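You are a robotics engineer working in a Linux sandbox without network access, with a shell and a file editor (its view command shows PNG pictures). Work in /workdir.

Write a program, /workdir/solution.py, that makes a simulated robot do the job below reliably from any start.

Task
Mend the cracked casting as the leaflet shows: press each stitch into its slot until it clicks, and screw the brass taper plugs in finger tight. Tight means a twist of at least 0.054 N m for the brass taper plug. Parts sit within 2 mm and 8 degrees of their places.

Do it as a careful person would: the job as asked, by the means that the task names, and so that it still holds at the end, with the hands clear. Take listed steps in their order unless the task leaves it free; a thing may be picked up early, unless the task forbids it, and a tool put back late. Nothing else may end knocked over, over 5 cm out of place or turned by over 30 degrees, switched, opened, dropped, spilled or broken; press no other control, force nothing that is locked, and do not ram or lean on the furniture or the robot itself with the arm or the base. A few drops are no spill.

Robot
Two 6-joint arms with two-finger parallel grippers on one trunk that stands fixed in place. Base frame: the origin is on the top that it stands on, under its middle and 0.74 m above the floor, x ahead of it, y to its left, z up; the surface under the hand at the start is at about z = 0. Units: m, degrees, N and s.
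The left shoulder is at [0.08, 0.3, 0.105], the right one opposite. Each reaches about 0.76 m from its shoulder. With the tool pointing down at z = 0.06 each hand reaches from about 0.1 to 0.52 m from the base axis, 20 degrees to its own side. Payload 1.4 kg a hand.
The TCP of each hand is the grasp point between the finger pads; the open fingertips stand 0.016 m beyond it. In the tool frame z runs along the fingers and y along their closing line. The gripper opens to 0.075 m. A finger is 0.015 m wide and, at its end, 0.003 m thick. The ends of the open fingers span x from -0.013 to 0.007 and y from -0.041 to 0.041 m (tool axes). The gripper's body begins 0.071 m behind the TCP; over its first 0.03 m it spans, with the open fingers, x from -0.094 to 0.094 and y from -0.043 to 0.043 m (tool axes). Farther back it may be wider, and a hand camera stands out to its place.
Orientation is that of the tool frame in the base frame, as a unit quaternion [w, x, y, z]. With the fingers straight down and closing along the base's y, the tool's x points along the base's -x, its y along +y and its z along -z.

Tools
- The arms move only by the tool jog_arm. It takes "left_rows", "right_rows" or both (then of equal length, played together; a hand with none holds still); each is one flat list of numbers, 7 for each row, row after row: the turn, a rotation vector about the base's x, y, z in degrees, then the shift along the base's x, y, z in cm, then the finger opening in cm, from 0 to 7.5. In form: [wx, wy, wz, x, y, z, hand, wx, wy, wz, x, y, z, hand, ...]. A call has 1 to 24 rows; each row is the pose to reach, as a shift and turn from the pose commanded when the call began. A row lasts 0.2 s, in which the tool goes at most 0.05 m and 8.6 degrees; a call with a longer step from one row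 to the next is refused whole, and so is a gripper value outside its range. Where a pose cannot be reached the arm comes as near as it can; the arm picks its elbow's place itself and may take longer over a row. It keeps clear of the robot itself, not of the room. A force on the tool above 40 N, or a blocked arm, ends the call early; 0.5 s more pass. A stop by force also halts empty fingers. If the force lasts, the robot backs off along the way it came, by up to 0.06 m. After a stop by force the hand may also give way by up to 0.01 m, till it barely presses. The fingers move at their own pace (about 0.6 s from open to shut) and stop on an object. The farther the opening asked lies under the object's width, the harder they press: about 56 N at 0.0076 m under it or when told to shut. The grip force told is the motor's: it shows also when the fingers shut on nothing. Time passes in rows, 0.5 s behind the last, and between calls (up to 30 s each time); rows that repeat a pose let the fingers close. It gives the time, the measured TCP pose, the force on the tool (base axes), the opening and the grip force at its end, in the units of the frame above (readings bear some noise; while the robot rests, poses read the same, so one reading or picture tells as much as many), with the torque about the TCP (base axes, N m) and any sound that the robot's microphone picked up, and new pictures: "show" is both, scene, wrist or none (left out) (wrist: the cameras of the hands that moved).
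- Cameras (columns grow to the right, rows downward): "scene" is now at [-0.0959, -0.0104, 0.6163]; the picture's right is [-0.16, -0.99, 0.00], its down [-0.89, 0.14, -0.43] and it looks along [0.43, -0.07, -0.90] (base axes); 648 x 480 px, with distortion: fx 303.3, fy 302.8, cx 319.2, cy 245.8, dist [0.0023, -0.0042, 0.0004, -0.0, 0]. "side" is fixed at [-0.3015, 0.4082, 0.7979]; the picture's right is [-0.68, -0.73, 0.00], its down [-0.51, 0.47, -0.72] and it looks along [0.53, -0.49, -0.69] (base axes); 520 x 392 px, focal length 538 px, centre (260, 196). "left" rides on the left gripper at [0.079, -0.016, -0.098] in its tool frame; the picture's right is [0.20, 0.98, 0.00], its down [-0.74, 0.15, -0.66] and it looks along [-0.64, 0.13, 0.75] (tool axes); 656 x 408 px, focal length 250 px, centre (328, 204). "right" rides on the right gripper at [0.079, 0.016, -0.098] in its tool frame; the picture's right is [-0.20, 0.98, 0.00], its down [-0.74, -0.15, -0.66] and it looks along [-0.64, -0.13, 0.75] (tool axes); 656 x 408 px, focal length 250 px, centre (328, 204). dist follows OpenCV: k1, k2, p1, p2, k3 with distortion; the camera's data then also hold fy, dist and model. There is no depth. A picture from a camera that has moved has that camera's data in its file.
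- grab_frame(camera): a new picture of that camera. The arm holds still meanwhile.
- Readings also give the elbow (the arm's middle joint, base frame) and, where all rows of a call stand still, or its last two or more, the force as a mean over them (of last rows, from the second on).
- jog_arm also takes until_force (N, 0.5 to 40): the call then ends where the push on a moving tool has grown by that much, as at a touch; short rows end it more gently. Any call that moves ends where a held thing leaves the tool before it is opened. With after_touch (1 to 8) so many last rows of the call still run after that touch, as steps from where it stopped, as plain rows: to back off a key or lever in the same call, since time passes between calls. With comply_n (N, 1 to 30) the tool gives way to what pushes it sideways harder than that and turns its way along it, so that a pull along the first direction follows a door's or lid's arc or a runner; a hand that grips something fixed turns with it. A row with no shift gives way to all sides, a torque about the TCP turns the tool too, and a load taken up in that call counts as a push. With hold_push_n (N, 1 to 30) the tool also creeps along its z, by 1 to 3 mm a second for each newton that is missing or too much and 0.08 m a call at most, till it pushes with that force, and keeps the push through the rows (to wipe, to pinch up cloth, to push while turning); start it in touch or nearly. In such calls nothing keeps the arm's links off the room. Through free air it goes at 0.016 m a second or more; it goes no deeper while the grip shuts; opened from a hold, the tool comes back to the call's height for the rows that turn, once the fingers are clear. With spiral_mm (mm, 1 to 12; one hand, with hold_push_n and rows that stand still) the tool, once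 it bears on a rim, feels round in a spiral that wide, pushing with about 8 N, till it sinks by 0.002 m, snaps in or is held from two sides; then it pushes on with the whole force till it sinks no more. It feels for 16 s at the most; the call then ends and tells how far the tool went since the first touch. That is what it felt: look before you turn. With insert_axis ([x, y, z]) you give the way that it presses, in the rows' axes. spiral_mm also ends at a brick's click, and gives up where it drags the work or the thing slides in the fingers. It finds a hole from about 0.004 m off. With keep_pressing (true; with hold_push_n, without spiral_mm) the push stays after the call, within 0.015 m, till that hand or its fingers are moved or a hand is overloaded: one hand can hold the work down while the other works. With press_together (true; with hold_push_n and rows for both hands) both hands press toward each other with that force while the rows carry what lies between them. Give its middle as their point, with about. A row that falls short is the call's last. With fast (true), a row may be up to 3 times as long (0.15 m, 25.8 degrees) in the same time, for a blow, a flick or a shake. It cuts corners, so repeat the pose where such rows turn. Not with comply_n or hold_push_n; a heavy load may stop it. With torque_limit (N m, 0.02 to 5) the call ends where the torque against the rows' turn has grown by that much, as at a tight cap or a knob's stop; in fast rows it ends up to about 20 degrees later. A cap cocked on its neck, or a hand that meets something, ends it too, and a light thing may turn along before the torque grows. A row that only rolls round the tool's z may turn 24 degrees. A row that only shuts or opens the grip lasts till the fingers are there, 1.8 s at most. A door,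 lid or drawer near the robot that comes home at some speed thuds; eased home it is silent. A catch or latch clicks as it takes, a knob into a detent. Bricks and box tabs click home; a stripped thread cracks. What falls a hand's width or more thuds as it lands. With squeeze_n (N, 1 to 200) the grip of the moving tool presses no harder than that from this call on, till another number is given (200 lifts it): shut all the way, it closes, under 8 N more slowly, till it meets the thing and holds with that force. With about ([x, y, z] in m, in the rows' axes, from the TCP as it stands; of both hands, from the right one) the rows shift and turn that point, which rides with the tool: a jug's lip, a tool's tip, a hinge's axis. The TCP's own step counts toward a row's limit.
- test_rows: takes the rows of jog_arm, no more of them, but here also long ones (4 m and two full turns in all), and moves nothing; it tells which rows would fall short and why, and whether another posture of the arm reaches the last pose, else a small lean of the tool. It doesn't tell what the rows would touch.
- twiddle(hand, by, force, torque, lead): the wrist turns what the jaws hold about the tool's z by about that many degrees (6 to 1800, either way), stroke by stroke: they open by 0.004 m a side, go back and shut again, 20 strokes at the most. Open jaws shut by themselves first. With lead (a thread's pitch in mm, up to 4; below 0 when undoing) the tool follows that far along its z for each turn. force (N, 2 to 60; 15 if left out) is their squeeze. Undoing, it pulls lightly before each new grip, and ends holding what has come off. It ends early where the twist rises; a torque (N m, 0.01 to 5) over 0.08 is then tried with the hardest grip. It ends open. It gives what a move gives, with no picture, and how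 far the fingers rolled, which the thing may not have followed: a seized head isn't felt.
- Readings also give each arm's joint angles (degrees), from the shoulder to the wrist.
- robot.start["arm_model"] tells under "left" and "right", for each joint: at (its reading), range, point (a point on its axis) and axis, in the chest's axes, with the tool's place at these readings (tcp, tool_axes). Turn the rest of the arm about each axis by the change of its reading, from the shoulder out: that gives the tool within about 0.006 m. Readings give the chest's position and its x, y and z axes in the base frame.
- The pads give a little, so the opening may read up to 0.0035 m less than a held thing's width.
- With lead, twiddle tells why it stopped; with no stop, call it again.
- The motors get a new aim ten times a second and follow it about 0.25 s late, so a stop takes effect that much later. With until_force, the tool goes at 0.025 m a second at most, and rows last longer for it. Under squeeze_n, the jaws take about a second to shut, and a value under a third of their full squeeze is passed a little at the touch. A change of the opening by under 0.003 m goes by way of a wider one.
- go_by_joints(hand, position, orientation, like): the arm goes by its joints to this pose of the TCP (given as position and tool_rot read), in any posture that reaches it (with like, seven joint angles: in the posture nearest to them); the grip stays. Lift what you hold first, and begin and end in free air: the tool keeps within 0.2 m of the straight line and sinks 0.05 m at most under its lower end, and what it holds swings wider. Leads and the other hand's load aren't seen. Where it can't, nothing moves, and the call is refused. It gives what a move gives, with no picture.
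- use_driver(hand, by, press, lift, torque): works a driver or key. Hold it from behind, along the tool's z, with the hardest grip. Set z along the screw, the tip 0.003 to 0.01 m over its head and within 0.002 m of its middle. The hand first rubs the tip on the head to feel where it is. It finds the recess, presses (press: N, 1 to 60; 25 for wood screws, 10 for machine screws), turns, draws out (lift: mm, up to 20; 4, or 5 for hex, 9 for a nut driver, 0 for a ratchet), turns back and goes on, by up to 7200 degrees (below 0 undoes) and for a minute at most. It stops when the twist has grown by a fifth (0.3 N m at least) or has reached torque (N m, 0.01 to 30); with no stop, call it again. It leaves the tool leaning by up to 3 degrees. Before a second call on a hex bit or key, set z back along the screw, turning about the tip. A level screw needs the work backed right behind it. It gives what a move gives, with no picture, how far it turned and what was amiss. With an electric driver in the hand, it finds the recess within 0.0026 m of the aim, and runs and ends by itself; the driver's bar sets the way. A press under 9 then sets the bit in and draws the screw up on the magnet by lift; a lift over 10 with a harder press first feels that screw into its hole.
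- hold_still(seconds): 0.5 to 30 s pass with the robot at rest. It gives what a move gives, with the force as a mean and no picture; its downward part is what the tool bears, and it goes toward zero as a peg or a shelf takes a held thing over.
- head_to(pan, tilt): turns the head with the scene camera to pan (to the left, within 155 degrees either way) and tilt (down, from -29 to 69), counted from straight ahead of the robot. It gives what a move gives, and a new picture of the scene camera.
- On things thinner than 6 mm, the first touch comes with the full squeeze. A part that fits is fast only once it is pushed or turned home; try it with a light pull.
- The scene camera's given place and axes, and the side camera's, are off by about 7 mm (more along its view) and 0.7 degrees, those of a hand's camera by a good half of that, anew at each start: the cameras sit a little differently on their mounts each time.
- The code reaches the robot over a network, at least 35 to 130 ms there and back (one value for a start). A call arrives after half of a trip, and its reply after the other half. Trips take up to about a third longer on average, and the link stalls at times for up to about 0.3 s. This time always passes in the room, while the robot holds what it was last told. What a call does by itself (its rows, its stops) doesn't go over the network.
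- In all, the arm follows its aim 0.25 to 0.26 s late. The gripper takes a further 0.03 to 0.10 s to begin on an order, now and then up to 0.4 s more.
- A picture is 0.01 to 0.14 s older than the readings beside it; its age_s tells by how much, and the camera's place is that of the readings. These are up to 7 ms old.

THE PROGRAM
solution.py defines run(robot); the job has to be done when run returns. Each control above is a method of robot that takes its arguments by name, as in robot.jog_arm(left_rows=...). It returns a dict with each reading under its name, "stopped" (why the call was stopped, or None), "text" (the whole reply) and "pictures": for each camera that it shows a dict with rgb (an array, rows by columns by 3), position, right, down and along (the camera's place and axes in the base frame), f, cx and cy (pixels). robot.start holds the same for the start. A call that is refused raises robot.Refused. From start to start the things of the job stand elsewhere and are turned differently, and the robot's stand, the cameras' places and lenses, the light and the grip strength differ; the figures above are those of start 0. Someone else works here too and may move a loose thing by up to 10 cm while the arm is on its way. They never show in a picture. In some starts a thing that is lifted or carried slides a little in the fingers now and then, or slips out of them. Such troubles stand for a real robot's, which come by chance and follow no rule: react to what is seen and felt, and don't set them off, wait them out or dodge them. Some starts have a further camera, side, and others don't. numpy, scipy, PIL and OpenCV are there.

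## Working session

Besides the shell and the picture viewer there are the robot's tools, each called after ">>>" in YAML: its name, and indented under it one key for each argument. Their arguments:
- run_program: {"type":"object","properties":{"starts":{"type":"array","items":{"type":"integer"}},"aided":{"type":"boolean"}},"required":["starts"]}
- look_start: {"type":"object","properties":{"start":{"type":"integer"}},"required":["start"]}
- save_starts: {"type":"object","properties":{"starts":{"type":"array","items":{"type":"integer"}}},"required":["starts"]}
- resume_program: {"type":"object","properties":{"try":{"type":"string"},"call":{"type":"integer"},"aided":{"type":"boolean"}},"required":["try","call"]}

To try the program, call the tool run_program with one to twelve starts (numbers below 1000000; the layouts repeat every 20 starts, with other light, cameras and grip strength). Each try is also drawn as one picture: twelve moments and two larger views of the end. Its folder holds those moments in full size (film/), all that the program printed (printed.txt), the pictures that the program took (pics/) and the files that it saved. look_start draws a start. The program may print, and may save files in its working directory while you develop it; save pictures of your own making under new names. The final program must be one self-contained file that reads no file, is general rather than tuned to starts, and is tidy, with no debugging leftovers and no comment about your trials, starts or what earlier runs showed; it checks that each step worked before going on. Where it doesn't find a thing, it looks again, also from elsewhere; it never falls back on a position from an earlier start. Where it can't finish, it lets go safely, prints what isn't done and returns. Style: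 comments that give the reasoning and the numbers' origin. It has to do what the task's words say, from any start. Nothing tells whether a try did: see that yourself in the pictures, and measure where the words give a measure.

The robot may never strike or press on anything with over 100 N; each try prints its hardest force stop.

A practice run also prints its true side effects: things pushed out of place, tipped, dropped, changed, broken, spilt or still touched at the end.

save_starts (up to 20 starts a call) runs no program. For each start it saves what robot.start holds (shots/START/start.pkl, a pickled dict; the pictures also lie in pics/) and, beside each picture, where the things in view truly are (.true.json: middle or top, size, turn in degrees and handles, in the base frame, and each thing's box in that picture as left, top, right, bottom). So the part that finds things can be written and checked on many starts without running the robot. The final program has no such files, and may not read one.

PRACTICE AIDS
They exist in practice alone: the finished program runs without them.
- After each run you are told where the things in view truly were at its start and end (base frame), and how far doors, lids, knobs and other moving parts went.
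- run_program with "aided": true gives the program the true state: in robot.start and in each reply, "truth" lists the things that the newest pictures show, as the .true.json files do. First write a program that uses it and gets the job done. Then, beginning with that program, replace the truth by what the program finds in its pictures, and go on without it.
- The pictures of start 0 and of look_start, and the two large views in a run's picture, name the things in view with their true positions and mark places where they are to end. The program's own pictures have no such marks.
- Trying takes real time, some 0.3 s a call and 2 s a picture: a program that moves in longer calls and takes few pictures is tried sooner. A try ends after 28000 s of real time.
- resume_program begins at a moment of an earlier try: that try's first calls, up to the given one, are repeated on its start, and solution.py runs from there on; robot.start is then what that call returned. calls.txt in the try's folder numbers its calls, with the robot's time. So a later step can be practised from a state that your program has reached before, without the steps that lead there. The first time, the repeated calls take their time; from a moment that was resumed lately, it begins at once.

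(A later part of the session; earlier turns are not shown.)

>>> run_program:
  starts: [1,2,6,8,11,12,13,14,17,19]

```text
start 1: the program ran to its end; ended at 10 s after 4 calls; force stops 0; side effects: none; picture: runs/016_start1/film.png
truly, at the start (base frame, m): long stitch middle [0.189, -0.167, 0.009], turned -147.0 degrees; brass taper plug middle [0.199, -0.314, 0.018], turned -104.0 degrees; medium stitch middle [0.186, -0.083, 0.009], turned -17.0 degrees; brass taper plug middle [0.17, -0.252, 0.018], turned -122.0 degrees; medium stitch middle [0.197, -0.007, 0.009], turned 62.0 degrees; brass taper plug middle [0.233, -0.581, 0.018], turned -159.0 degrees; short stitch middle [0.391, -0.038, 0.009], turned 160.0 degrees; brass taper plug middle [0.383, -0.139, 0.018], turned -117.0 degrees; short stitch middle [0.382, 0.014, 0.009], turned 92.0 degrees; brass taper plug middle [0.204, -0.472, 0.018], turned -175.0 degrees; leaflet middle [0.523, -0.308, 0.133], turned -87.0 degrees; yellow plug middle [0.335, 0.287, 0.006], turned 179.0 degrees; winding tester middle [0.46, 0.405, 0.055], turned -90.0 degrees; black plug middle [0.303, 0.231, 0.006], turned 179.0 degrees; blue plug middle [0.271, 0.287, 0.006], turned 179.0 degrees; brown plug middle [0.239, 0.231, 0.006], turned 179.0 degrees
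truly, at the end (base frame, m): long stitch middle [0.189, -0.167, 0.009], turned -147.0 degrees; brass taper plug middle [0.199, -0.314, 0.018], turned -104.0 degrees; medium stitch middle [0.186, -0.083, 0.009], turned -17.0 degrees; brass taper plug middle [0.17, -0.252, 0.018], turned -122.0 degrees; medium stitch middle [0.197, -0.007, 0.009], turned 62.0 degrees; brass taper plug middle [0.233, -0.581, 0.018], turned -159.0 degrees; short stitch middle [0.391, -0.038, 0.009], turned 160.0 degrees; brass taper plug middle [0.383, -0.139, 0.018], turned -117.0 degrees; short stitch middle [0.382, 0.014, 0.009], turned 92.0 degrees; brass taper plug middle [0.204, -0.472, 0.018], turned -175.0 degrees; drilled block middle [0.29, -0.47, 0.011], turned -90.0 degrees; red plug middle [0.207, 0.287, 0.006], turned 179.0 degrees; blue plug middle [0.271, 0.287, 0.006], turned 179.0 degrees; grey plug middle [0.175, 0.231, 0.006], turned 179.0 degrees; brown plug middle [0.239, 0.231, 0.006], turned 179.0 degrees; yellow plug middle [0.335, 0.287, 0.006], turned 179.0 degrees
[ 102.22 -539.45  159.91  -10.47  -12.48  -79.51]
True None
[102.22 539.45 159.91  10.47 -12.48  79.51]
True None

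start 2: the program ran to its end; ended at 9 s after 4 calls; force stops 0; side effects: none; picture: runs/016_start2/film.png
truly, at the start (base frame, m): long stitch middle [0.246, -0.004, 0.009], turned 118.0 degrees; brass taper plug middle [0.464, -0.244, 0.018], turned -133.0 degrees; medium stitch middle [0.414, 0.053, 0.009], turned 54.0 degrees; brass taper plug middle [0.424, -0.227, 0.018], turned 32.0 degrees; medium stitch middle [0.205, 0.157, 0.009], turned 171.0 degrees; brass taper plug middle [0.268, -0.366, 0.006], turned -151.0 degrees; short stitch middle [0.446, -0.001, 0.009], turned 124.0 degrees; brass taper plug middle [0.242, -0.415, 0.018], turned -92.0 degrees; short stitch middle [0.425, 0.172, 0.009], turned 82.0 degrees; brass taper plug middle [0.271, -0.393, 0.018], turned 151.0 degrees; black plug middle [0.353, 0.331, 0.006], turned 179.0 degrees; yellow plug middle [0.385, 0.387, 0.006], turned 179.0 degrees; brown plug middle [0.289, 0.331, 0.006], turned 179.0 degrees; blue plug middle [0.321, 0.387, 0.006], turned 179.0 degrees; red plug middle [0.257, 0.387, 0.006], turned 179.0 degrees; drilled block middle [0.216, -0.282, 0.011], turned -77.0 degrees
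truly, at the end (base frame, m): long stitch middle [0.246, -0.004, 0.009], turned 118.0 degrees; brass taper plug middle [0.464, -0.244, 0.018], turned -133.0 degrees; medium stitch middle [0.414, 0.053, 0.009], turned 54.0 degrees; brass taper plug middle [0.424, -0.227, 0.018], turned 32.0 degrees; medium stitch middle [0.205, 0.157, 0.009], turned 171.0 degrees; brass taper plug middle [0.268, -0.366, 0.006], turned -151.0 degrees; short stitch middle [0.446, -0.001, 0.009], turned 124.0 degrees; brass taper plug middle [0.242, -0.415, 0.018], turned -92.0 degrees; short stitch middle [0.425, 0.172, 0.009], turned 82.0 degrees; brass taper plug middle [0.271, -0.393, 0.018], turned 151.0 degrees; red plug middle [0.257, 0.387, 0.006], turned 179.0 degrees; grey plug middle [0.225, 0.331, 0.006], turned 179.0 degrees; blue plug middle [0.321, 0.387, 0.006], turned 179.0 degrees; drilled block middle [0.216, -0.282, 0.011], turned -77.0 degrees; brown plug middle [0.289, 0.331, 0.006], turned 179.0 degrees; yellow plug middle [0.385, 0.387, 0.006], turned 179.0 degrees
[ 102.22 -539.45  159.91  -10.47  -12.48  -79.51]
True None
[102.22 539.45 159.91  10.47 -12.48  79.51]
True None

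start 6: the program ran to its end; ended at 10 s after 4 calls; force stops 0; side effects: none; picture: runs/016_start6/film.png
truly, at the start (base frame, m): long stitch middle [0.368, 0.219, 0.009], turned -139.0 degrees; brass taper plug middle [0.331, -0.516, 0.018], turned -103.0 degrees; medium stitch middle [0.44, 0.088, 0.009], turned 124.0 degrees; brass taper plug middle [0.425, -0.398, 0.018], turned 114.0 degrees; medium stitch middle [0.247, 0.062, 0.009], turned 95.0 degrees; brass taper plug middle [0.225, -0.484, 0.018], turned -42.0 degrees; short stitch middle [0.239, -0.214, 0.009], turned 21.0 degrees; brass taper plug middle [0.276, -0.331, 0.018], turned 23.0 degrees; short stitch middle [0.39, -0.027, 0.009], turned 73.0 degrees; brass taper plug middle [0.43, -0.446, 0.018], turned 49.0 degrees; yellow plug middle [0.385, 0.337, 0.006], turned 179.0 degrees; black plug middle [0.353, 0.281, 0.006], turned 179.0 degrees; blue plug middle [0.321, 0.337, 0.006], turned 179.0 degrees; brown plug middle [0.289, 0.281, 0.006], turned 179.0 degrees; drilled block middle [0.34, -0.42, 0.011], turned -90.0 degrees; red plug middle [0.257, 0.337, 0.006], turned 179.0 degrees
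truly, at the end (base frame, m): long stitch middle [0.368, 0.219, 0.009], turned -139.0 degrees; brass taper plug middle [0.331, -0.516, 0.018], turned -103.0 degrees; medium stitch middle [0.44, 0.088, 0.009], turned 124.0 degrees; brass taper plug middle [0.425, -0.398, 0.018], turned 114.0 degrees; medium stitch middle [0.247, 0.062, 0.009], turned 95.0 degrees; brass taper plug middle [0.225, -0.484, 0.018], turned -42.0 degrees; short stitch middle [0.239, -0.214, 0.009], turned 21.0 degrees; brass taper plug middle [0.276, -0.331, 0.018], turned 23.0 degrees; short stitch middle [0.39, -0.027, 0.009], turned 73.0 degrees; brass taper plug middle [0.43, -0.446, 0.018], turned 49.0 degrees; red plug middle [0.257, 0.337, 0.006], turned 179.0 degrees; grey plug middle [0.225, 0.281, 0.006], turned 179.0 degrees; drilled block middle [0.34, -0.42, 0.011], turned -90.0 degrees; blue plug middle [0.321, 0.337, 0.006], turned 179.0 degrees; brown plug middle [0.289, 0.281, 0.006], turned 179.0 degrees; yellow plug middle [0.385, 0.337, 0.006], turned 179.0 degrees
[ 102.22 -539.45  159.91  -10.47  -12.48  -79.51]
True None
[102.22 539.45 159.91  10.47 -12.48  79.51]
True None

start 8: the program ran to its end; ended at 9 s after 4 calls; force stops 0; side effects: none; picture: runs/016_start8/film.png
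truly, at the start (base frame, m): long stitch middle [0.234, -0.277, 0.009], turned -69.0 degrees; brass taper plug middle [0.459, -0.455, 0.018], turned 177.0 degrees; medium stitch middle [0.226, -0.066, 0.009], turned -138.0 degrees; brass taper plug middle [0.24, -0.607, 0.018], turned 65.0 degrees; medium stitch middle [0.305, 0.132, 0.009], turned 59.0 degrees; brass taper plug middle [0.294, -0.421, 0.018], turned -84.0 degrees; short stitch middle [0.338, 0.045, 0.025], turned -93.0 degrees; brass taper plug middle [0.455, -0.247, 0.018], turned 126.0 degrees; short stitch middle [0.386, 0.096, 0.009], turned -80.0 degrees; brass taper plug middle [0.304, -0.645, 0.018], turned 179.0 degrees; yellow plug middle [0.385, 0.237, 0.006], turned 179.0 degrees; winding tester middle [0.51, 0.355, 0.055], turned -90.0 degrees; blue plug middle [0.321, 0.237, 0.006], turned 179.0 degrees; black plug middle [0.353, 0.181, 0.006], turned 179.0 degrees; red plug middle [0.257, 0.237, 0.006], turned 179.0 degrees; brown plug middle [0.289, 0.181, 0.006], turned 179.0 degrees
truly, at the end (base frame, m): long stitch middle [0.234, -0.277, 0.009], turned -69.0 degrees; brass taper plug middle [0.459, -0.455, 0.018], turned 177.0 degrees; medium stitch middle [0.226, -0.066, 0.009], turned -138.0 degrees; brass taper plug middle [0.24, -0.607, 0.018], turned 65.0 degrees; medium stitch middle [0.305, 0.132, 0.009], turned 59.0 degrees; brass taper plug middle [0.294, -0.421, 0.018], turned -84.0 degrees; short stitch middle [0.338, 0.045, 0.025], turned -93.0 degrees; brass taper plug middle [0.455, -0.247, 0.018], turned 126.0 degrees; short stitch middle [0.386, 0.096, 0.009], turned -80.0 degrees; brass taper plug middle [0.304, -0.645, 0.018], turned 179.0 degrees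; drilled block middle [0.34, -0.52, 0.011], turned -90.0 degrees; red plug middle [0.257, 0.237, 0.006], turned 179.0 degrees; electric motor middle [0.485, 0.62, 0.073], turned -90.0 degrees; blue plug middle [0.321, 0.237, 0.006], turned 179.0 degrees; grey plug middle [0.225, 0.181, 0.006], turned 179.0 degrees; brown plug middle [0.289, 0.181, 0.006], turned 179.0 degrees
[ 102.22 -539.45  159.91  -10.47  -12.48  -79.51]
True None
[102.22 539.45 159.91  10.47 -12.48  79.51]
True None

start 11: the program ran to its end; ended at 10 s after 4 calls; force stops 0; side effects: none; picture: runs/016_start11/film.png
truly, at the start (base frame, m): long stitch middle [0.227, 0.13, 0.009], turned 138.0 degrees; brass taper plug middle [0.458, -0.033, 0.018], turned 104.0 degrees; medium stitch middle [0.354, 0.265, 0.009], turned -101.0 degrees; brass taper plug middle [0.453, -0.078, 0.018], turned -179.0 degrees; medium stitch middle [0.244, -0.004, 0.009], turned -4.0 degrees; brass taper plug middle [0.235, -0.276, 0.018], turned -50.0 degrees; short stitch middle [0.225, -0.228, 0.009], turned 58.0 degrees; brass taper plug middle [0.308, -0.274, 0.018], turned -31.0 degrees; short stitch middle [0.446, 0.079, 0.009], turned -16.0 degrees; brass taper plug middle [0.432, -0.34, 0.018], turned 50.0 degrees; black plug middle [0.353, 0.331, 0.006], turned 179.0 degrees; drilled block middle [0.34, -0.37, 0.011], turned -90.0 degrees; yellow plug middle [0.385, 0.387, 0.006], turned 179.0 degrees; brown plug middle [0.289, 0.331, 0.006], turned 179.0 degrees; blue plug middle [0.321, 0.387, 0.006], turned 179.0 degrees; grooved block middle [0.359, 0.16, 0.01], turned -82.0 degrees
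truly, at the end (base frame, m): long stitch middle [0.227, 0.13, 0.009], turned 138.0 degrees; brass taper plug middle [0.458, -0.033, 0.018], turned 104.0 degrees; medium stitch middle [0.354, 0.265, 0.009], turned -101.0 degrees; brass taper plug middle [0.453, -0.078, 0.018], turned -179.0 degrees; medium stitch middle [0.244, -0.004, 0.009], turned -4.0 degrees; brass taper plug middle [0.235, -0.276, 0.018], turned -50.0 degrees; short stitch middle [0.225, -0.228, 0.009], turned 58.0 degrees; brass taper plug middle [0.308, -0.274, 0.018], turned -31.0 degrees; short stitch middle [0.446, 0.079, 0.009], turned -16.0 degrees; brass taper plug middle [0.432, -0.34, 0.018], turned 50.0 degrees; red plug middle [0.257, 0.387, 0.006], turned 179.0 degrees; grey plug middle [0.225, 0.331, 0.006], turned 179.0 degrees; blue plug middle [0.321, 0.387, 0.006], turned 179.0 degrees; brown plug middle [0.289, 0.331, 0.006], turned 179.0 degrees; drilled block middle [0.34, -0.37, 0.011], turned -90.0 degrees; yellow plug middle [0.385, 0.387, 0.006], turned 179.0 degrees
[ 102.22 -539.45  159.91  -10.47  -12.48  -79.51]
True None
[102.22 539.45 159.91  10.47 -12.48  79.51]
True None

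start 12: the program ran to its end; ended at 10 s after 4 calls; force stops 0; side effects: none; picture: runs/016_start12/film.png
truly, at the start (base frame, m): long stitch middle [0.248, 0.202, 0.009], turned 159.0 degrees; brass taper plug middle [0.415, -0.347, 0.018], turned 91.0 degrees; medium stitch middle [0.223, 0.048, 0.009], turned -41.0 degrees; brass taper plug middle [0.256, 0.001, 0.006], turned 17.0 degrees; medium stitch middle [0.446, -0.174, 0.009], turned -174.0 degrees; brass taper plug middle [0.258, -0.296, 0.018], turned 25.0 degrees; short stitch middle [0.341, 0.241, 0.009], turned 54.0 degrees; brass taper plug middle [0.425, -0.428, 0.018], turned 63.0 degrees; short stitch middle [0.46, -0.022, 0.009], turned -13.0 degrees; brass taper plug middle [0.278, -0.421, 0.018], turned 94.0 degrees; black plug middle [0.353, 0.331, 0.006], turned 179.0 degrees; yellow plug middle [0.385, 0.387, 0.006], turned 179.0 degrees; brown plug middle [0.289, 0.331, 0.006], turned 179.0 degrees; blue plug middle [0.321, 0.387, 0.006], turned 179.0 degrees; red plug middle [0.257, 0.387, 0.006], turned 179.0 degrees; grooved block middle [0.34, 0.13, 0.01], turned -90.0 degrees
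truly, at the end (base frame, m): long stitch middle [0.248, 0.202, 0.009], turned 159.0 degrees; brass taper plug middle [0.415, -0.347, 0.018], turned 91.0 degrees; medium stitch middle [0.223, 0.048, 0.009], turned -41.0 degrees; brass taper plug middle [0.256, 0.001, 0.006], turned 17.0 degrees; medium stitch middle [0.446, -0.174, 0.009], turned -174.0 degrees; brass taper plug middle [0.258, -0.296, 0.018], turned 25.0 degrees; short stitch middle [0.341, 0.241, 0.009], turned 54.0 degrees; brass taper plug middle [0.425, -0.428, 0.018], turned 63.0 degrees; short stitch middle [0.46, -0.022, 0.009], turned -13.0 degrees; brass taper plug middle [0.278, -0.421, 0.018], turned 94.0 degrees; red plug middle [0.257, 0.387, 0.006], turned 179.0 degrees; grey plug middle [0.225, 0.331, 0.006], turned 179.0 degrees; blue plug middle [0.321, 0.387, 0.006], turned 179.0 degrees; brown plug middle [0.289, 0.331, 0.006], turned 179.0 degrees; drilled block middle [0.212, -0.256, 0.011], turned -100.0 degrees; yellow plug middle [0.385, 0.387, 0.006], turned 179.0 degrees
[ 102.22 -539.45  159.91  -10.47  -12.48  -79.51]
True None
[102.22 539.45 159.91  10.47 -12.48  79.51]
True None

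start 13: the program ran to its end; ended at 10 s after 4 calls; force stops 0; side effects: none; picture: runs/016_start13/film.png
truly, at the start (base frame, m): long stitch middle [0.438, -0.152, 0.009], turned -144.0 degrees; brass taper plug middle [0.252, -0.241, 0.018], turned 88.0 degrees; medium stitch middle [0.413, -0.038, 0.009], turned 18.0 degrees; brass taper plug middle [0.31, -0.37, 0.018], turned -141.0 degrees; medium stitch middle [0.303, 0.183, 0.009], turned 53.0 degrees; brass taper plug middle [0.455, -0.35, 0.018], turned 56.0 degrees; short stitch middle [0.264, -0.039, 0.009], turned 73.0 degrees; brass taper plug middle [0.388, -0.592, 0.018], turned -137.0 degrees; short stitch middle [0.221, -0.076, 0.009], turned -70.0 degrees; brass taper plug middle [0.244, -0.576, 0.018], turned 38.0 degrees; yellow plug middle [0.385, 0.287, 0.006], turned 179.0 degrees; black plug middle [0.353, 0.231, 0.006], turned 179.0 degrees; blue plug middle [0.321, 0.287, 0.006], turned 179.0 degrees; brown plug middle [0.291, 0.251, 0.006], turned -148.0 degrees; winding tester middle [0.51, 0.405, 0.055], turned -90.0 degrees; red plug middle [0.257, 0.287, 0.006], turned 179.0 degrees
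truly, at the end (base frame, m): long stitch middle [0.438, -0.152, 0.009], turned -144.0 degrees; brass taper plug middle [0.252, -0.241, 0.018], turned 88.0 degrees; medium stitch middle [0.413, -0.038, 0.009], turned 18.0 degrees; brass taper plug middle [0.31, -0.37, 0.018], turned -141.0 degrees; medium stitch middle [0.303, 0.183, 0.009], turned 53.0 degrees; brass taper plug middle [0.455, -0.35, 0.018], turned 56.0 degrees; short stitch middle [0.264, -0.039, 0.009], turned 73.0 degrees; brass taper plug middle [0.388, -0.592, 0.018], turned -137.0 degrees; short stitch middle [0.221, -0.076, 0.009], turned -70.0 degrees; brass taper plug middle [0.244, -0.576, 0.018], turned 38.0 degrees; red plug middle [0.257, 0.287, 0.006], turned 179.0 degrees; drilled block middle [0.402, -0.511, 0.011], turned -91.0 degrees; grey plug middle [0.225, 0.231, 0.006], turned 179.0 degrees; blue plug middle [0.321, 0.287, 0.006], turned 179.0 degrees; brown plug middle [0.291, 0.251, 0.006], turned -148.0 degrees; yellow plug middle [0.385, 0.287, 0.006], turned 179.0 degrees
[ 102.22 -539.45  159.91  -10.47  -12.48  -79.51]
True None
[102.22 539.45 159.91  10.47 -12.48  79.51]
True None

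start 14: the program ran to its end; ended at 9 s after 4 calls; force stops 0; side effects: none; picture: runs/016_start14/film.png
truly, at the start (base frame, m): long stitch middle [0.244, 0.102, 0.009], turned 101.0 degrees; brass taper plug middle [0.223, -0.36, 0.018], turned -44.0 degrees; medium stitch middle [0.357, 0.166, 0.009], turned -143.0 degrees; brass taper plug middle [0.285, -0.509, 0.018], turned 95.0 degrees; medium stitch middle [0.264, 0.028, 0.009], turned 162.0 degrees; brass taper plug middle [0.452, -0.33, 0.018], turned 17.0 degrees; short stitch middle [0.248, -0.066, 0.009], turned -112.0 degrees; brass taper plug middle [0.331, -0.235, 0.031], turned 15.0 degrees; short stitch middle [0.436, -0.138, 0.009], turned -134.0 degrees; brass taper plug middle [0.255, -0.444, 0.006], turned 67.0 degrees; yellow plug middle [0.385, 0.287, 0.006], turned 179.0 degrees; black plug middle [0.353, 0.231, 0.006], turned 179.0 degrees; blue plug middle [0.321, 0.287, 0.006], turned 179.0 degrees; winding tester middle [0.51, 0.405, 0.055], turned -90.0 degrees; brown plug middle [0.289, 0.231, 0.006], turned 179.0 degrees; red plug middle [0.257, 0.287, 0.006], turned 179.0 degrees
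truly, at the end (base frame, m): long stitch middle [0.244, 0.102, 0.009], turned 101.0 degrees; brass taper plug middle [0.223, -0.36, 0.018], turned -44.0 degrees; medium stitch middle [0.357, 0.166, 0.009], turned -143.0 degrees; brass taper plug middle [0.285, -0.509, 0.018], turned 95.0 degrees; medium stitch middle [0.264, 0.028, 0.009], turned 162.0 degrees; brass taper plug middle [0.452, -0.33, 0.018], turned 17.0 degrees; short stitch middle [0.248, -0.066, 0.009], turned -112.0 degrees; brass taper plug middle [0.331, -0.235, 0.031], turned 15.0 degrees; short stitch middle [0.436, -0.138, 0.009], turned -134.0 degrees; brass taper plug middle [0.255, -0.444, 0.006], turned 67.0 degrees; drilled block middle [0.319, -0.442, 0.011], turned -69.0 degrees; red plug middle [0.257, 0.287, 0.006], turned 179.0 degrees; grey plug middle [0.225, 0.231, 0.006], turned 179.0 degrees; blue plug middle [0.321, 0.287, 0.006], turned 179.0 degrees; brown plug middle [0.289, 0.231, 0.006], turned 179.0 degrees; yellow plug middle [0.385, 0.287, 0.006], turned 179.0 degrees
[ 102.22 -539.45  159.91  -10.47  -12.48  -79.51]
True None
[102.22 539.45 159.91  10.47 -12.48  79.51]
True None

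start 17: the program ran to its end; ended at 9 s after 4 calls; force stops 0; side effects: none; picture: runs/016_start17/film.png
truly, at the start (base frame, m): long stitch middle [0.138, -0.221, 0.009], turned 176.0 degrees; brass taper plug middle [0.16, -0.485, 0.018], turned -118.0 degrees; medium stitch middle [0.127, -0.033, 0.009], turned 167.0 degrees; brass taper plug middle [0.152, -0.379, 0.018], turned 147.0 degrees; medium stitch middle [0.334, 0.049, 0.009], turned -171.0 degrees; brass taper plug middle [0.358, -0.298, 0.018], turned -56.0 degrees; short stitch middle [0.352, -0.073, 0.009], turned 5.0 degrees; brass taper plug middle [0.202, -0.366, 0.018], turned -155.0 degrees; short stitch middle [0.349, -0.173, 0.009], turned -103.0 degrees; winding tester middle [0.41, 0.405, 0.055], turned -90.0 degrees; drilled block middle [0.24, -0.47, 0.011], turned -90.0 degrees; yellow plug middle [0.285, 0.287, 0.006], turned 179.0 degrees; black plug middle [0.253, 0.231, 0.006], turned 179.0 degrees; blue plug middle [0.221, 0.287, 0.006], turned 179.0 degrees; brown plug middle [0.189, 0.231, 0.006], turned 179.0 degrees; wiring chart middle [0.584, 0.48, 0.198], turned -90.0 degrees
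truly, at the end (base frame, m): long stitch middle [0.138, -0.221, 0.009], turned 176.0 degrees; brass taper plug middle [0.16, -0.485, 0.018], turned -118.0 degrees; medium stitch middle [0.127, -0.033, 0.009], turned 167.0 degrees; brass taper plug middle [0.152, -0.379, 0.018], turned 147.0 degrees; medium stitch middle [0.334, 0.049, 0.009], turned -171.0 degrees; brass taper plug middle [0.358, -0.298, 0.018], turned -56.0 degrees; short stitch middle [0.352, -0.073, 0.009], turned 5.0 degrees; brass taper plug middle [0.202, -0.366, 0.018], turned -155.0 degrees; short stitch middle [0.349, -0.173, 0.009], turned -103.0 degrees; drilled block middle [0.24, -0.47, 0.011], turned -90.0 degrees; red plug middle [0.157, 0.287, 0.006], turned 179.0 degrees; blue plug middle [0.221, 0.287, 0.006], turned 179.0 degrees; electric motor middle [0.385, 0.67, 0.073], turned -90.0 degrees; grey plug middle [0.125, 0.231, 0.006], turned 179.0 degrees; yellow plug middle [0.285, 0.287, 0.006], turned 179.0 degrees; brown plug middle [0.189, 0.231, 0.006], turned 179.0 degrees
[ 102.22 -539.45  159.91  -10.47  -12.48  -79.51]
True None
[102.22 539.45 159.91  10.47 -12.48  79.51]
True None

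start 19: the program ran to its end; ended at 9 s after 4 calls; force stops 0; side effects: none; picture: runs/016_start19/film.png
truly, at the start (base frame, m): long stitch middle [0.125, -0.06, 0.009], turned -131.0 degrees; brass taper plug middle [0.362, -0.496, 0.018], turned -121.0 degrees; medium stitch middle [0.32, 0.082, 0.009], turned -121.0 degrees; brass taper plug middle [0.174, -0.62, 0.018], turned 111.0 degrees; medium stitch middle [0.254, 0.11, 0.009], turned -120.0 degrees; brass taper plug middle [0.354, -0.417, 0.018], turned 150.0 degrees; short stitch middle [0.119, -0.124, 0.009], turned 132.0 degrees; brass taper plug middle [0.13, -0.499, 0.018], turned 119.0 degrees; short stitch middle [0.154, 0.04, 0.009], turned 158.0 degrees; winding tester middle [0.41, 0.355, 0.055], turned -90.0 degrees; leaflet middle [0.529, -0.218, 0.133], turned -90.0 degrees; yellow plug middle [0.285, 0.237, 0.006], turned 179.0 degrees; wiring chart middle [0.584, 0.43, 0.198], turned -90.0 degrees; black plug middle [0.253, 0.181, 0.006], turned 179.0 degrees; blue plug middle [0.221, 0.237, 0.006], turned 179.0 degrees; brown plug middle [0.189, 0.181, 0.006], turned 179.0 degrees
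truly, at the end (base frame, m): long stitch middle [0.125, -0.06, 0.009], turned -131.0 degrees; brass taper plug middle [0.362, -0.496, 0.018], turned -121.0 degrees; medium stitch middle [0.32, 0.082, 0.009], turned -121.0 degrees; brass taper plug middle [0.174, -0.62, 0.018], turned 111.0 degrees; medium stitch middle [0.254, 0.11, 0.009], turned -120.0 degrees; brass taper plug middle [0.354, -0.417, 0.018], turned 150.0 degrees; short stitch middle [0.119, -0.124, 0.009], turned 132.0 degrees; brass taper plug middle [0.13, -0.499, 0.018], turned 119.0 degrees; short stitch middle [0.154, 0.04, 0.009], turned 158.0 degrees; brass taper plug middle [0.149, -0.415, 0.018], turned 151.0 degrees; drilled block middle [0.24, -0.52, 0.011], turned -90.0 degrees; electric motor middle [0.385, 0.62, 0.073], turned -90.0 degrees; red plug middle [0.157, 0.237, 0.006], turned 179.0 degrees; blue plug middle [0.221, 0.237, 0.006], turned 179.0 degrees; winding tester middle [0.41, 0.355, 0.055], turned -90.0 degrees; yellow plug middle [0.285, 0.237, 0.006], turned 179.0 degrees
[ 102.22 -539.45  159.91  -10.47  -12.48  -79.51]
True None
[102.22 539.45 159.91  10.47 -12.48  79.51]
True None
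```

```bash
cd /workdir && ls && wc -l src/*.py x_common.py && cat src/a_base.py src/b_arm.py
```

```text
build.py
cal.pkl
cal2.pkl
cast.py
dev.py
e1.py
e2.py
e3.py
e4.py
e5.py
e6.py
e7.py
e8.py
fingers.pkl
kin.py
lib.py
mont.py
pics
runs
shots
solution.py
src
start0
t1.py
t10.py
t11.py
t12.py
t13.py
t14.py
t15.py
t2.py
t3.py
t4.py
t5.py
t6.py
t7.py
t8.py
t9.py
tr.py
v
x_common.py
  103 src/a_base.py
  125 src/b_arm.py
  260 src/c_vision.py
   44 src/d_things.py
   62 src/e_gripper.py
   89 src/f_hand.py
   77 x_common.py
  760 total
from collections import namedtuple
from math import cos, sin

import cv2
import numpy as np
from scipy.spatial.transform import Rotation

MM, DEG = 0.001, np.pi / 180
X_AXIS, Y_AXIS, Z_AXIS = np.eye(3)
norm, inv = np.linalg.norm, np.linalg.inv


# ---------------------------------------------------------------- rigid poses

def rot(vector):
    return cv2.Rodrigues(np.asarray(vector, float))[0]


def rot_x(angle):
    c, s = cos(angle), sin(angle)
    return np.array([[1, 0, 0], [0, c, -s], [0, s, c]])


def rot_y(angle):
    c, s = cos(angle), sin(angle)
    return np.array([[c, 0, s], [0, 1, 0], [-s, 0, c]])


def rot_z(angle):
    c, s = cos(angle), sin(angle)
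    return np.array([[c, -s, 0], [s, c, 0], [0, 0, 1]])


def rotvec(matrix):
    return Rotation.from_matrix(matrix).as_rotvec()


def pose(position=(0, 0, 0), rotation=np.eye(3)):
    matrix = np.eye(4)
    matrix[:3, :3], matrix[:3, 3] = rotation, position
    return matrix


def carry(frame, points):
    """Points given in a frame, as the frame's parent sees them."""
    return np.asarray(points) @ frame[:3, :3].T + frame[:3, 3]


def shifted(frame, shift):
    return pose(frame[:3, 3] + shift, frame[:3, :3])


def raised(frame, height):
    return shifted(frame, Z_AXIS * height)


def nudged(frame, step):
    """Shifted along the parent's axes and turned about its own."""
    return pose(frame[:3, 3] + step[:3], frame[:3, :3] @ rot(step[3:6]))


def difference(target, frame):
    """The shift and the turn, both in the parent's axes, from frame to target."""
    return target[:3, 3] - frame[:3, 3], rotvec(target[:3, :3] @ frame[:3, :3].T)


def offset(frame, origin):
    """The step by which origin is nudged to frame."""
    return np.r_[frame[:3, 3] - origin[:3, 3], rotvec(origin[:3, :3].T @ frame[:3, :3])]


def between(start, end, share):
    return nudged(start, offset(end, start) * share)


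def slopes(function, size, step=1e-5):
    """A function's value at zero, and its derivatives there as columns."""
    value = function(np.zeros(size))
    return value, np.array([function(d) - value for d in np.eye(size) * step]).T / step


def heading(direction):
    return np.arctan2(direction[1], direction[0])


def angle_between(a, b):
    return np.arccos(np.clip(a @ b / norm(a) / norm(b), -1, 1))


def spread(shift_mm, turn_deg):
    """Six standard deviations of a pose; each half is one number or three."""
    return np.r_[np.ones(3) * shift_mm * MM, np.ones(3) * turn_deg * DEG]


def grid(*axes):
    return np.stack(np.meshgrid(*axes, indexing="ij"), -1).reshape(-1, len(axes)).astype(float)


def circle(radius, height, corners=16, start=0.0):
    angle = start + np.arange(corners) * 2 * np.pi / corners
    return np.c_[radius * np.cos(angle), radius * np.sin(angle), np.full(corners, height)]


# ---------------------------------------------------------------- the arm's geometry

# Lengths and joint ranges are those of robot.start["arm_model"]; the left arm mirrors the right.
UPPER_ARM, FOREARM, WRIST_LINK = 0.264, np.array([0.245, 0, 0.06]), 0.0739
WRIST_CENTRE = np.array([-0.044, 0, -0.1664])  # in the tool frame
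LOWEST = np.array([-148, -88, 2, -88, 2, -118]) * DEG
HIGHEST = np.array([173, 118, 175, 88, 178, 118]) * DEG
DOWN = np.diag([-1.0, 1, -1])


def arm_base(side):
    return np.array([0.06, 0.3 * side, 0.105])


def pointing_down(yaw, pitch=0.0, roll=0.0):
    """A tool rotation; with a positive pitch the fingers point away from the camera's side."""
    return rot_z(yaw) @ rot_y(-pitch) @ rot_x(roll) @ DOWN


def links(joints, side):
    """The tool's pose for six joint angles, and a point on each joint and its axis."""
    turn = rot_z(-side * joints[0])
    shoulder = arm_base(side) + 0.02 * turn[:, 0]
    upper = turn @ rot_y(joints[1])
    elbow = shoulder + UPPER_ARM * upper[:, 2]
    lower = upper @ rot_y(joints[2] - np.pi / 2)
    pitch_joint = elbow + lower @ FOREARM
    link = lower @ rot_y(joints[3] - np.pi / 2)
    wrist = pitch_joint - WRIST_LINK * link[:, 2]
    swung = link @ rot_x(side * (joints[4] - np.pi / 2))
    tool = swung @ rot_z(side * joints[5]) @ DOWN
    places = np.array([arm_base(side), shoulder, elbow, pitch_joint, wrist, wrist])
    axes = np.array([-side * Z_AXIS, turn[:, 1], turn[:, 1], turn[:, 1], side * link[:, 0], side * swung[:, 2]])
    return pose(wrist - tool @ WRIST_CENTRE, tool), places, axes


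def solve_joints(tool, side):
    """The joint angles for a tool pose with the elbow up, or None if it is too far away."""
    wrist = carry(tool, WRIST_CENTRE) - arm_base(side)
    turn = heading(wrist)
    local = rot_z(-turn) @ tool[:3, :3] @ DOWN
    pitch = np.arctan2(local[0, 2], local[2, 2])
    out, up = np.hypot(*wrist[:2]) - 0.02 + WRIST_LINK * sin(pitch), wrist[2] + WRIST_LINK * cos(pitch)
    forearm = np.hypot(FOREARM[0], FOREARM[2])
    bend = (out ** 2 + up ** 2 - UPPER_ARM ** 2 - forearm ** 2) / (2 * UPPER_ARM * forearm)
    if abs(bend) > 1:
        return None
    shoulder = np.arctan2(out, up) - np.arctan2(forearm * np.sqrt(1 - bend ** 2), UPPER_ARM + forearm * bend)
    elbow = np.arccos(bend) + np.arctan2(FOREARM[2], FOREARM[0])
    return np.array([-side * turn, shoulder, elbow, pitch - shoulder - elbow + np.pi,
                     np.pi / 2 - side * np.arcsin(np.clip(local[1, 2], -1, 1)),
                     side * np.arctan2(local[1, 0], local[1, 1])])


def room_to_limits(joints):
    return -1.0 if joints is None else min((joints - LOWEST).min(), (HIGHEST - joints).min())


def weight_torques(joints, side):
    """What each joint bears of the arm's own weight (N m), from rough masses of the links."""
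    tool, places, axes = links(joints, side)
    masses = np.array([0, 1.47, 0.98, 0.47, 0.4, 0.7])
    middles = np.r_[(places[:4] + places[1:5]) / 2, [places[4], carry(tool, [-0.035, 0, -0.09])]]
    outer_mass = np.cumsum(masses[::-1])[::-1]
    lever = np.cumsum((masses[:, None] * middles)[::-1], 0)[::-1] - outer_mass[:, None] * places
    return -9.81 * (lever[:, 1] * axes[:, 0] - lever[:, 0] * axes[:, 1])


class ArmModel:
    """Where a tool truly is, given the motors' readings; learnt from pictures of the casting.

    The errors are: the base's shift and turn, the joints' offsets, their sag per N m, a shift of
    the hand on its flange, and a remainder (play in the gears) that is forgotten as the arm moves.
    """

    PRIOR = np.r_[spread(12, (0.4, 0.4, 0.8)), np.array([0.5, 1, 1.5, 2.5, 1.5, 2.5]) * DEG,
                  np.array([0.01, 0.1, 0.2, 0.8, 1, 1]) * DEG, np.full(3, 1.5 * MM), spread(0.9, 0.35)]

    def __init__(self, side):
        self.side, self.errors, self.doubt = side, np.zeros(len(self.PRIOR)), np.diag(self.PRIOR ** 2)
        self.joints = None

    def true_joints(self, joints, errors):
        return joints + errors[6:12] + errors[12:18] * weight_torques(joints, self.side)

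    def tool(self, joints, errors=None):
        errors = self.errors if errors is None else errors
        flange = links(self.true_joints(joints, errors), self.side)[0]
        return nudged(np.eye(4), errors) @ flange @ nudged(pose(errors[18:21]), errors[21:])

    def readings_for(self, tool):
        """The joint readings at which the tool is truly at this pose, or None."""
        errors = self.errors
        flange = inv(nudged(np.eye(4), errors)) @ tool @ inv(nudged(pose(errors[18:21]), errors[21:]))
        true = solve_joints(flange, self.side)
        if true is None:
            return None
        rough = 2 * true - self.true_joints(true, errors)
        return rough + true - self.true_joints(rough, errors)

    def moved_to(self, joints):
        if self.joints is not None:
            kept = np.ones(len(self.PRIOR))
            kept[21:] = 0.95 * np.exp(-norm(joints - self.joints) / (60 * DEG))
            self.errors = self.errors * kept
            self.doubt = self.doubt * np.outer(kept, kept) + np.diag((1 - kept ** 2) * self.PRIOR ** 2)
        self.joints = joints

    def learn(self, seen, truth, weight):
        """A Kalman step: a thing whose true pose is known was seen at this pose in the tool frame."""
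        errors = self.errors
        for _ in range(2):
            miss, slope = slopes(lambda d: offset(self.tool(self.joints, errors + d) @ seen, truth), len(errors))
            doubt = inv(inv(self.doubt) + slope.T @ weight @ slope)
            errors = self.errors - doubt @ slope.T @ weight @ (miss + slope @ (self.errors - errors))
        self.errors, self.doubt = errors, (doubt + doubt.T) / 2

    def uncertainty(self):
        """Standard deviations of the tool's place (m) and turn (rad)."""
        tool = self.tool(self.joints)
        slope = slopes(lambda d: offset(self.tool(self.joints, self.errors + d), tool), len(self.errors))[1]
        variance = np.diag(slope @ self.doubt @ slope.T)
        return np.sqrt(variance[:3].max()), np.sqrt(variance[3:].max())
```

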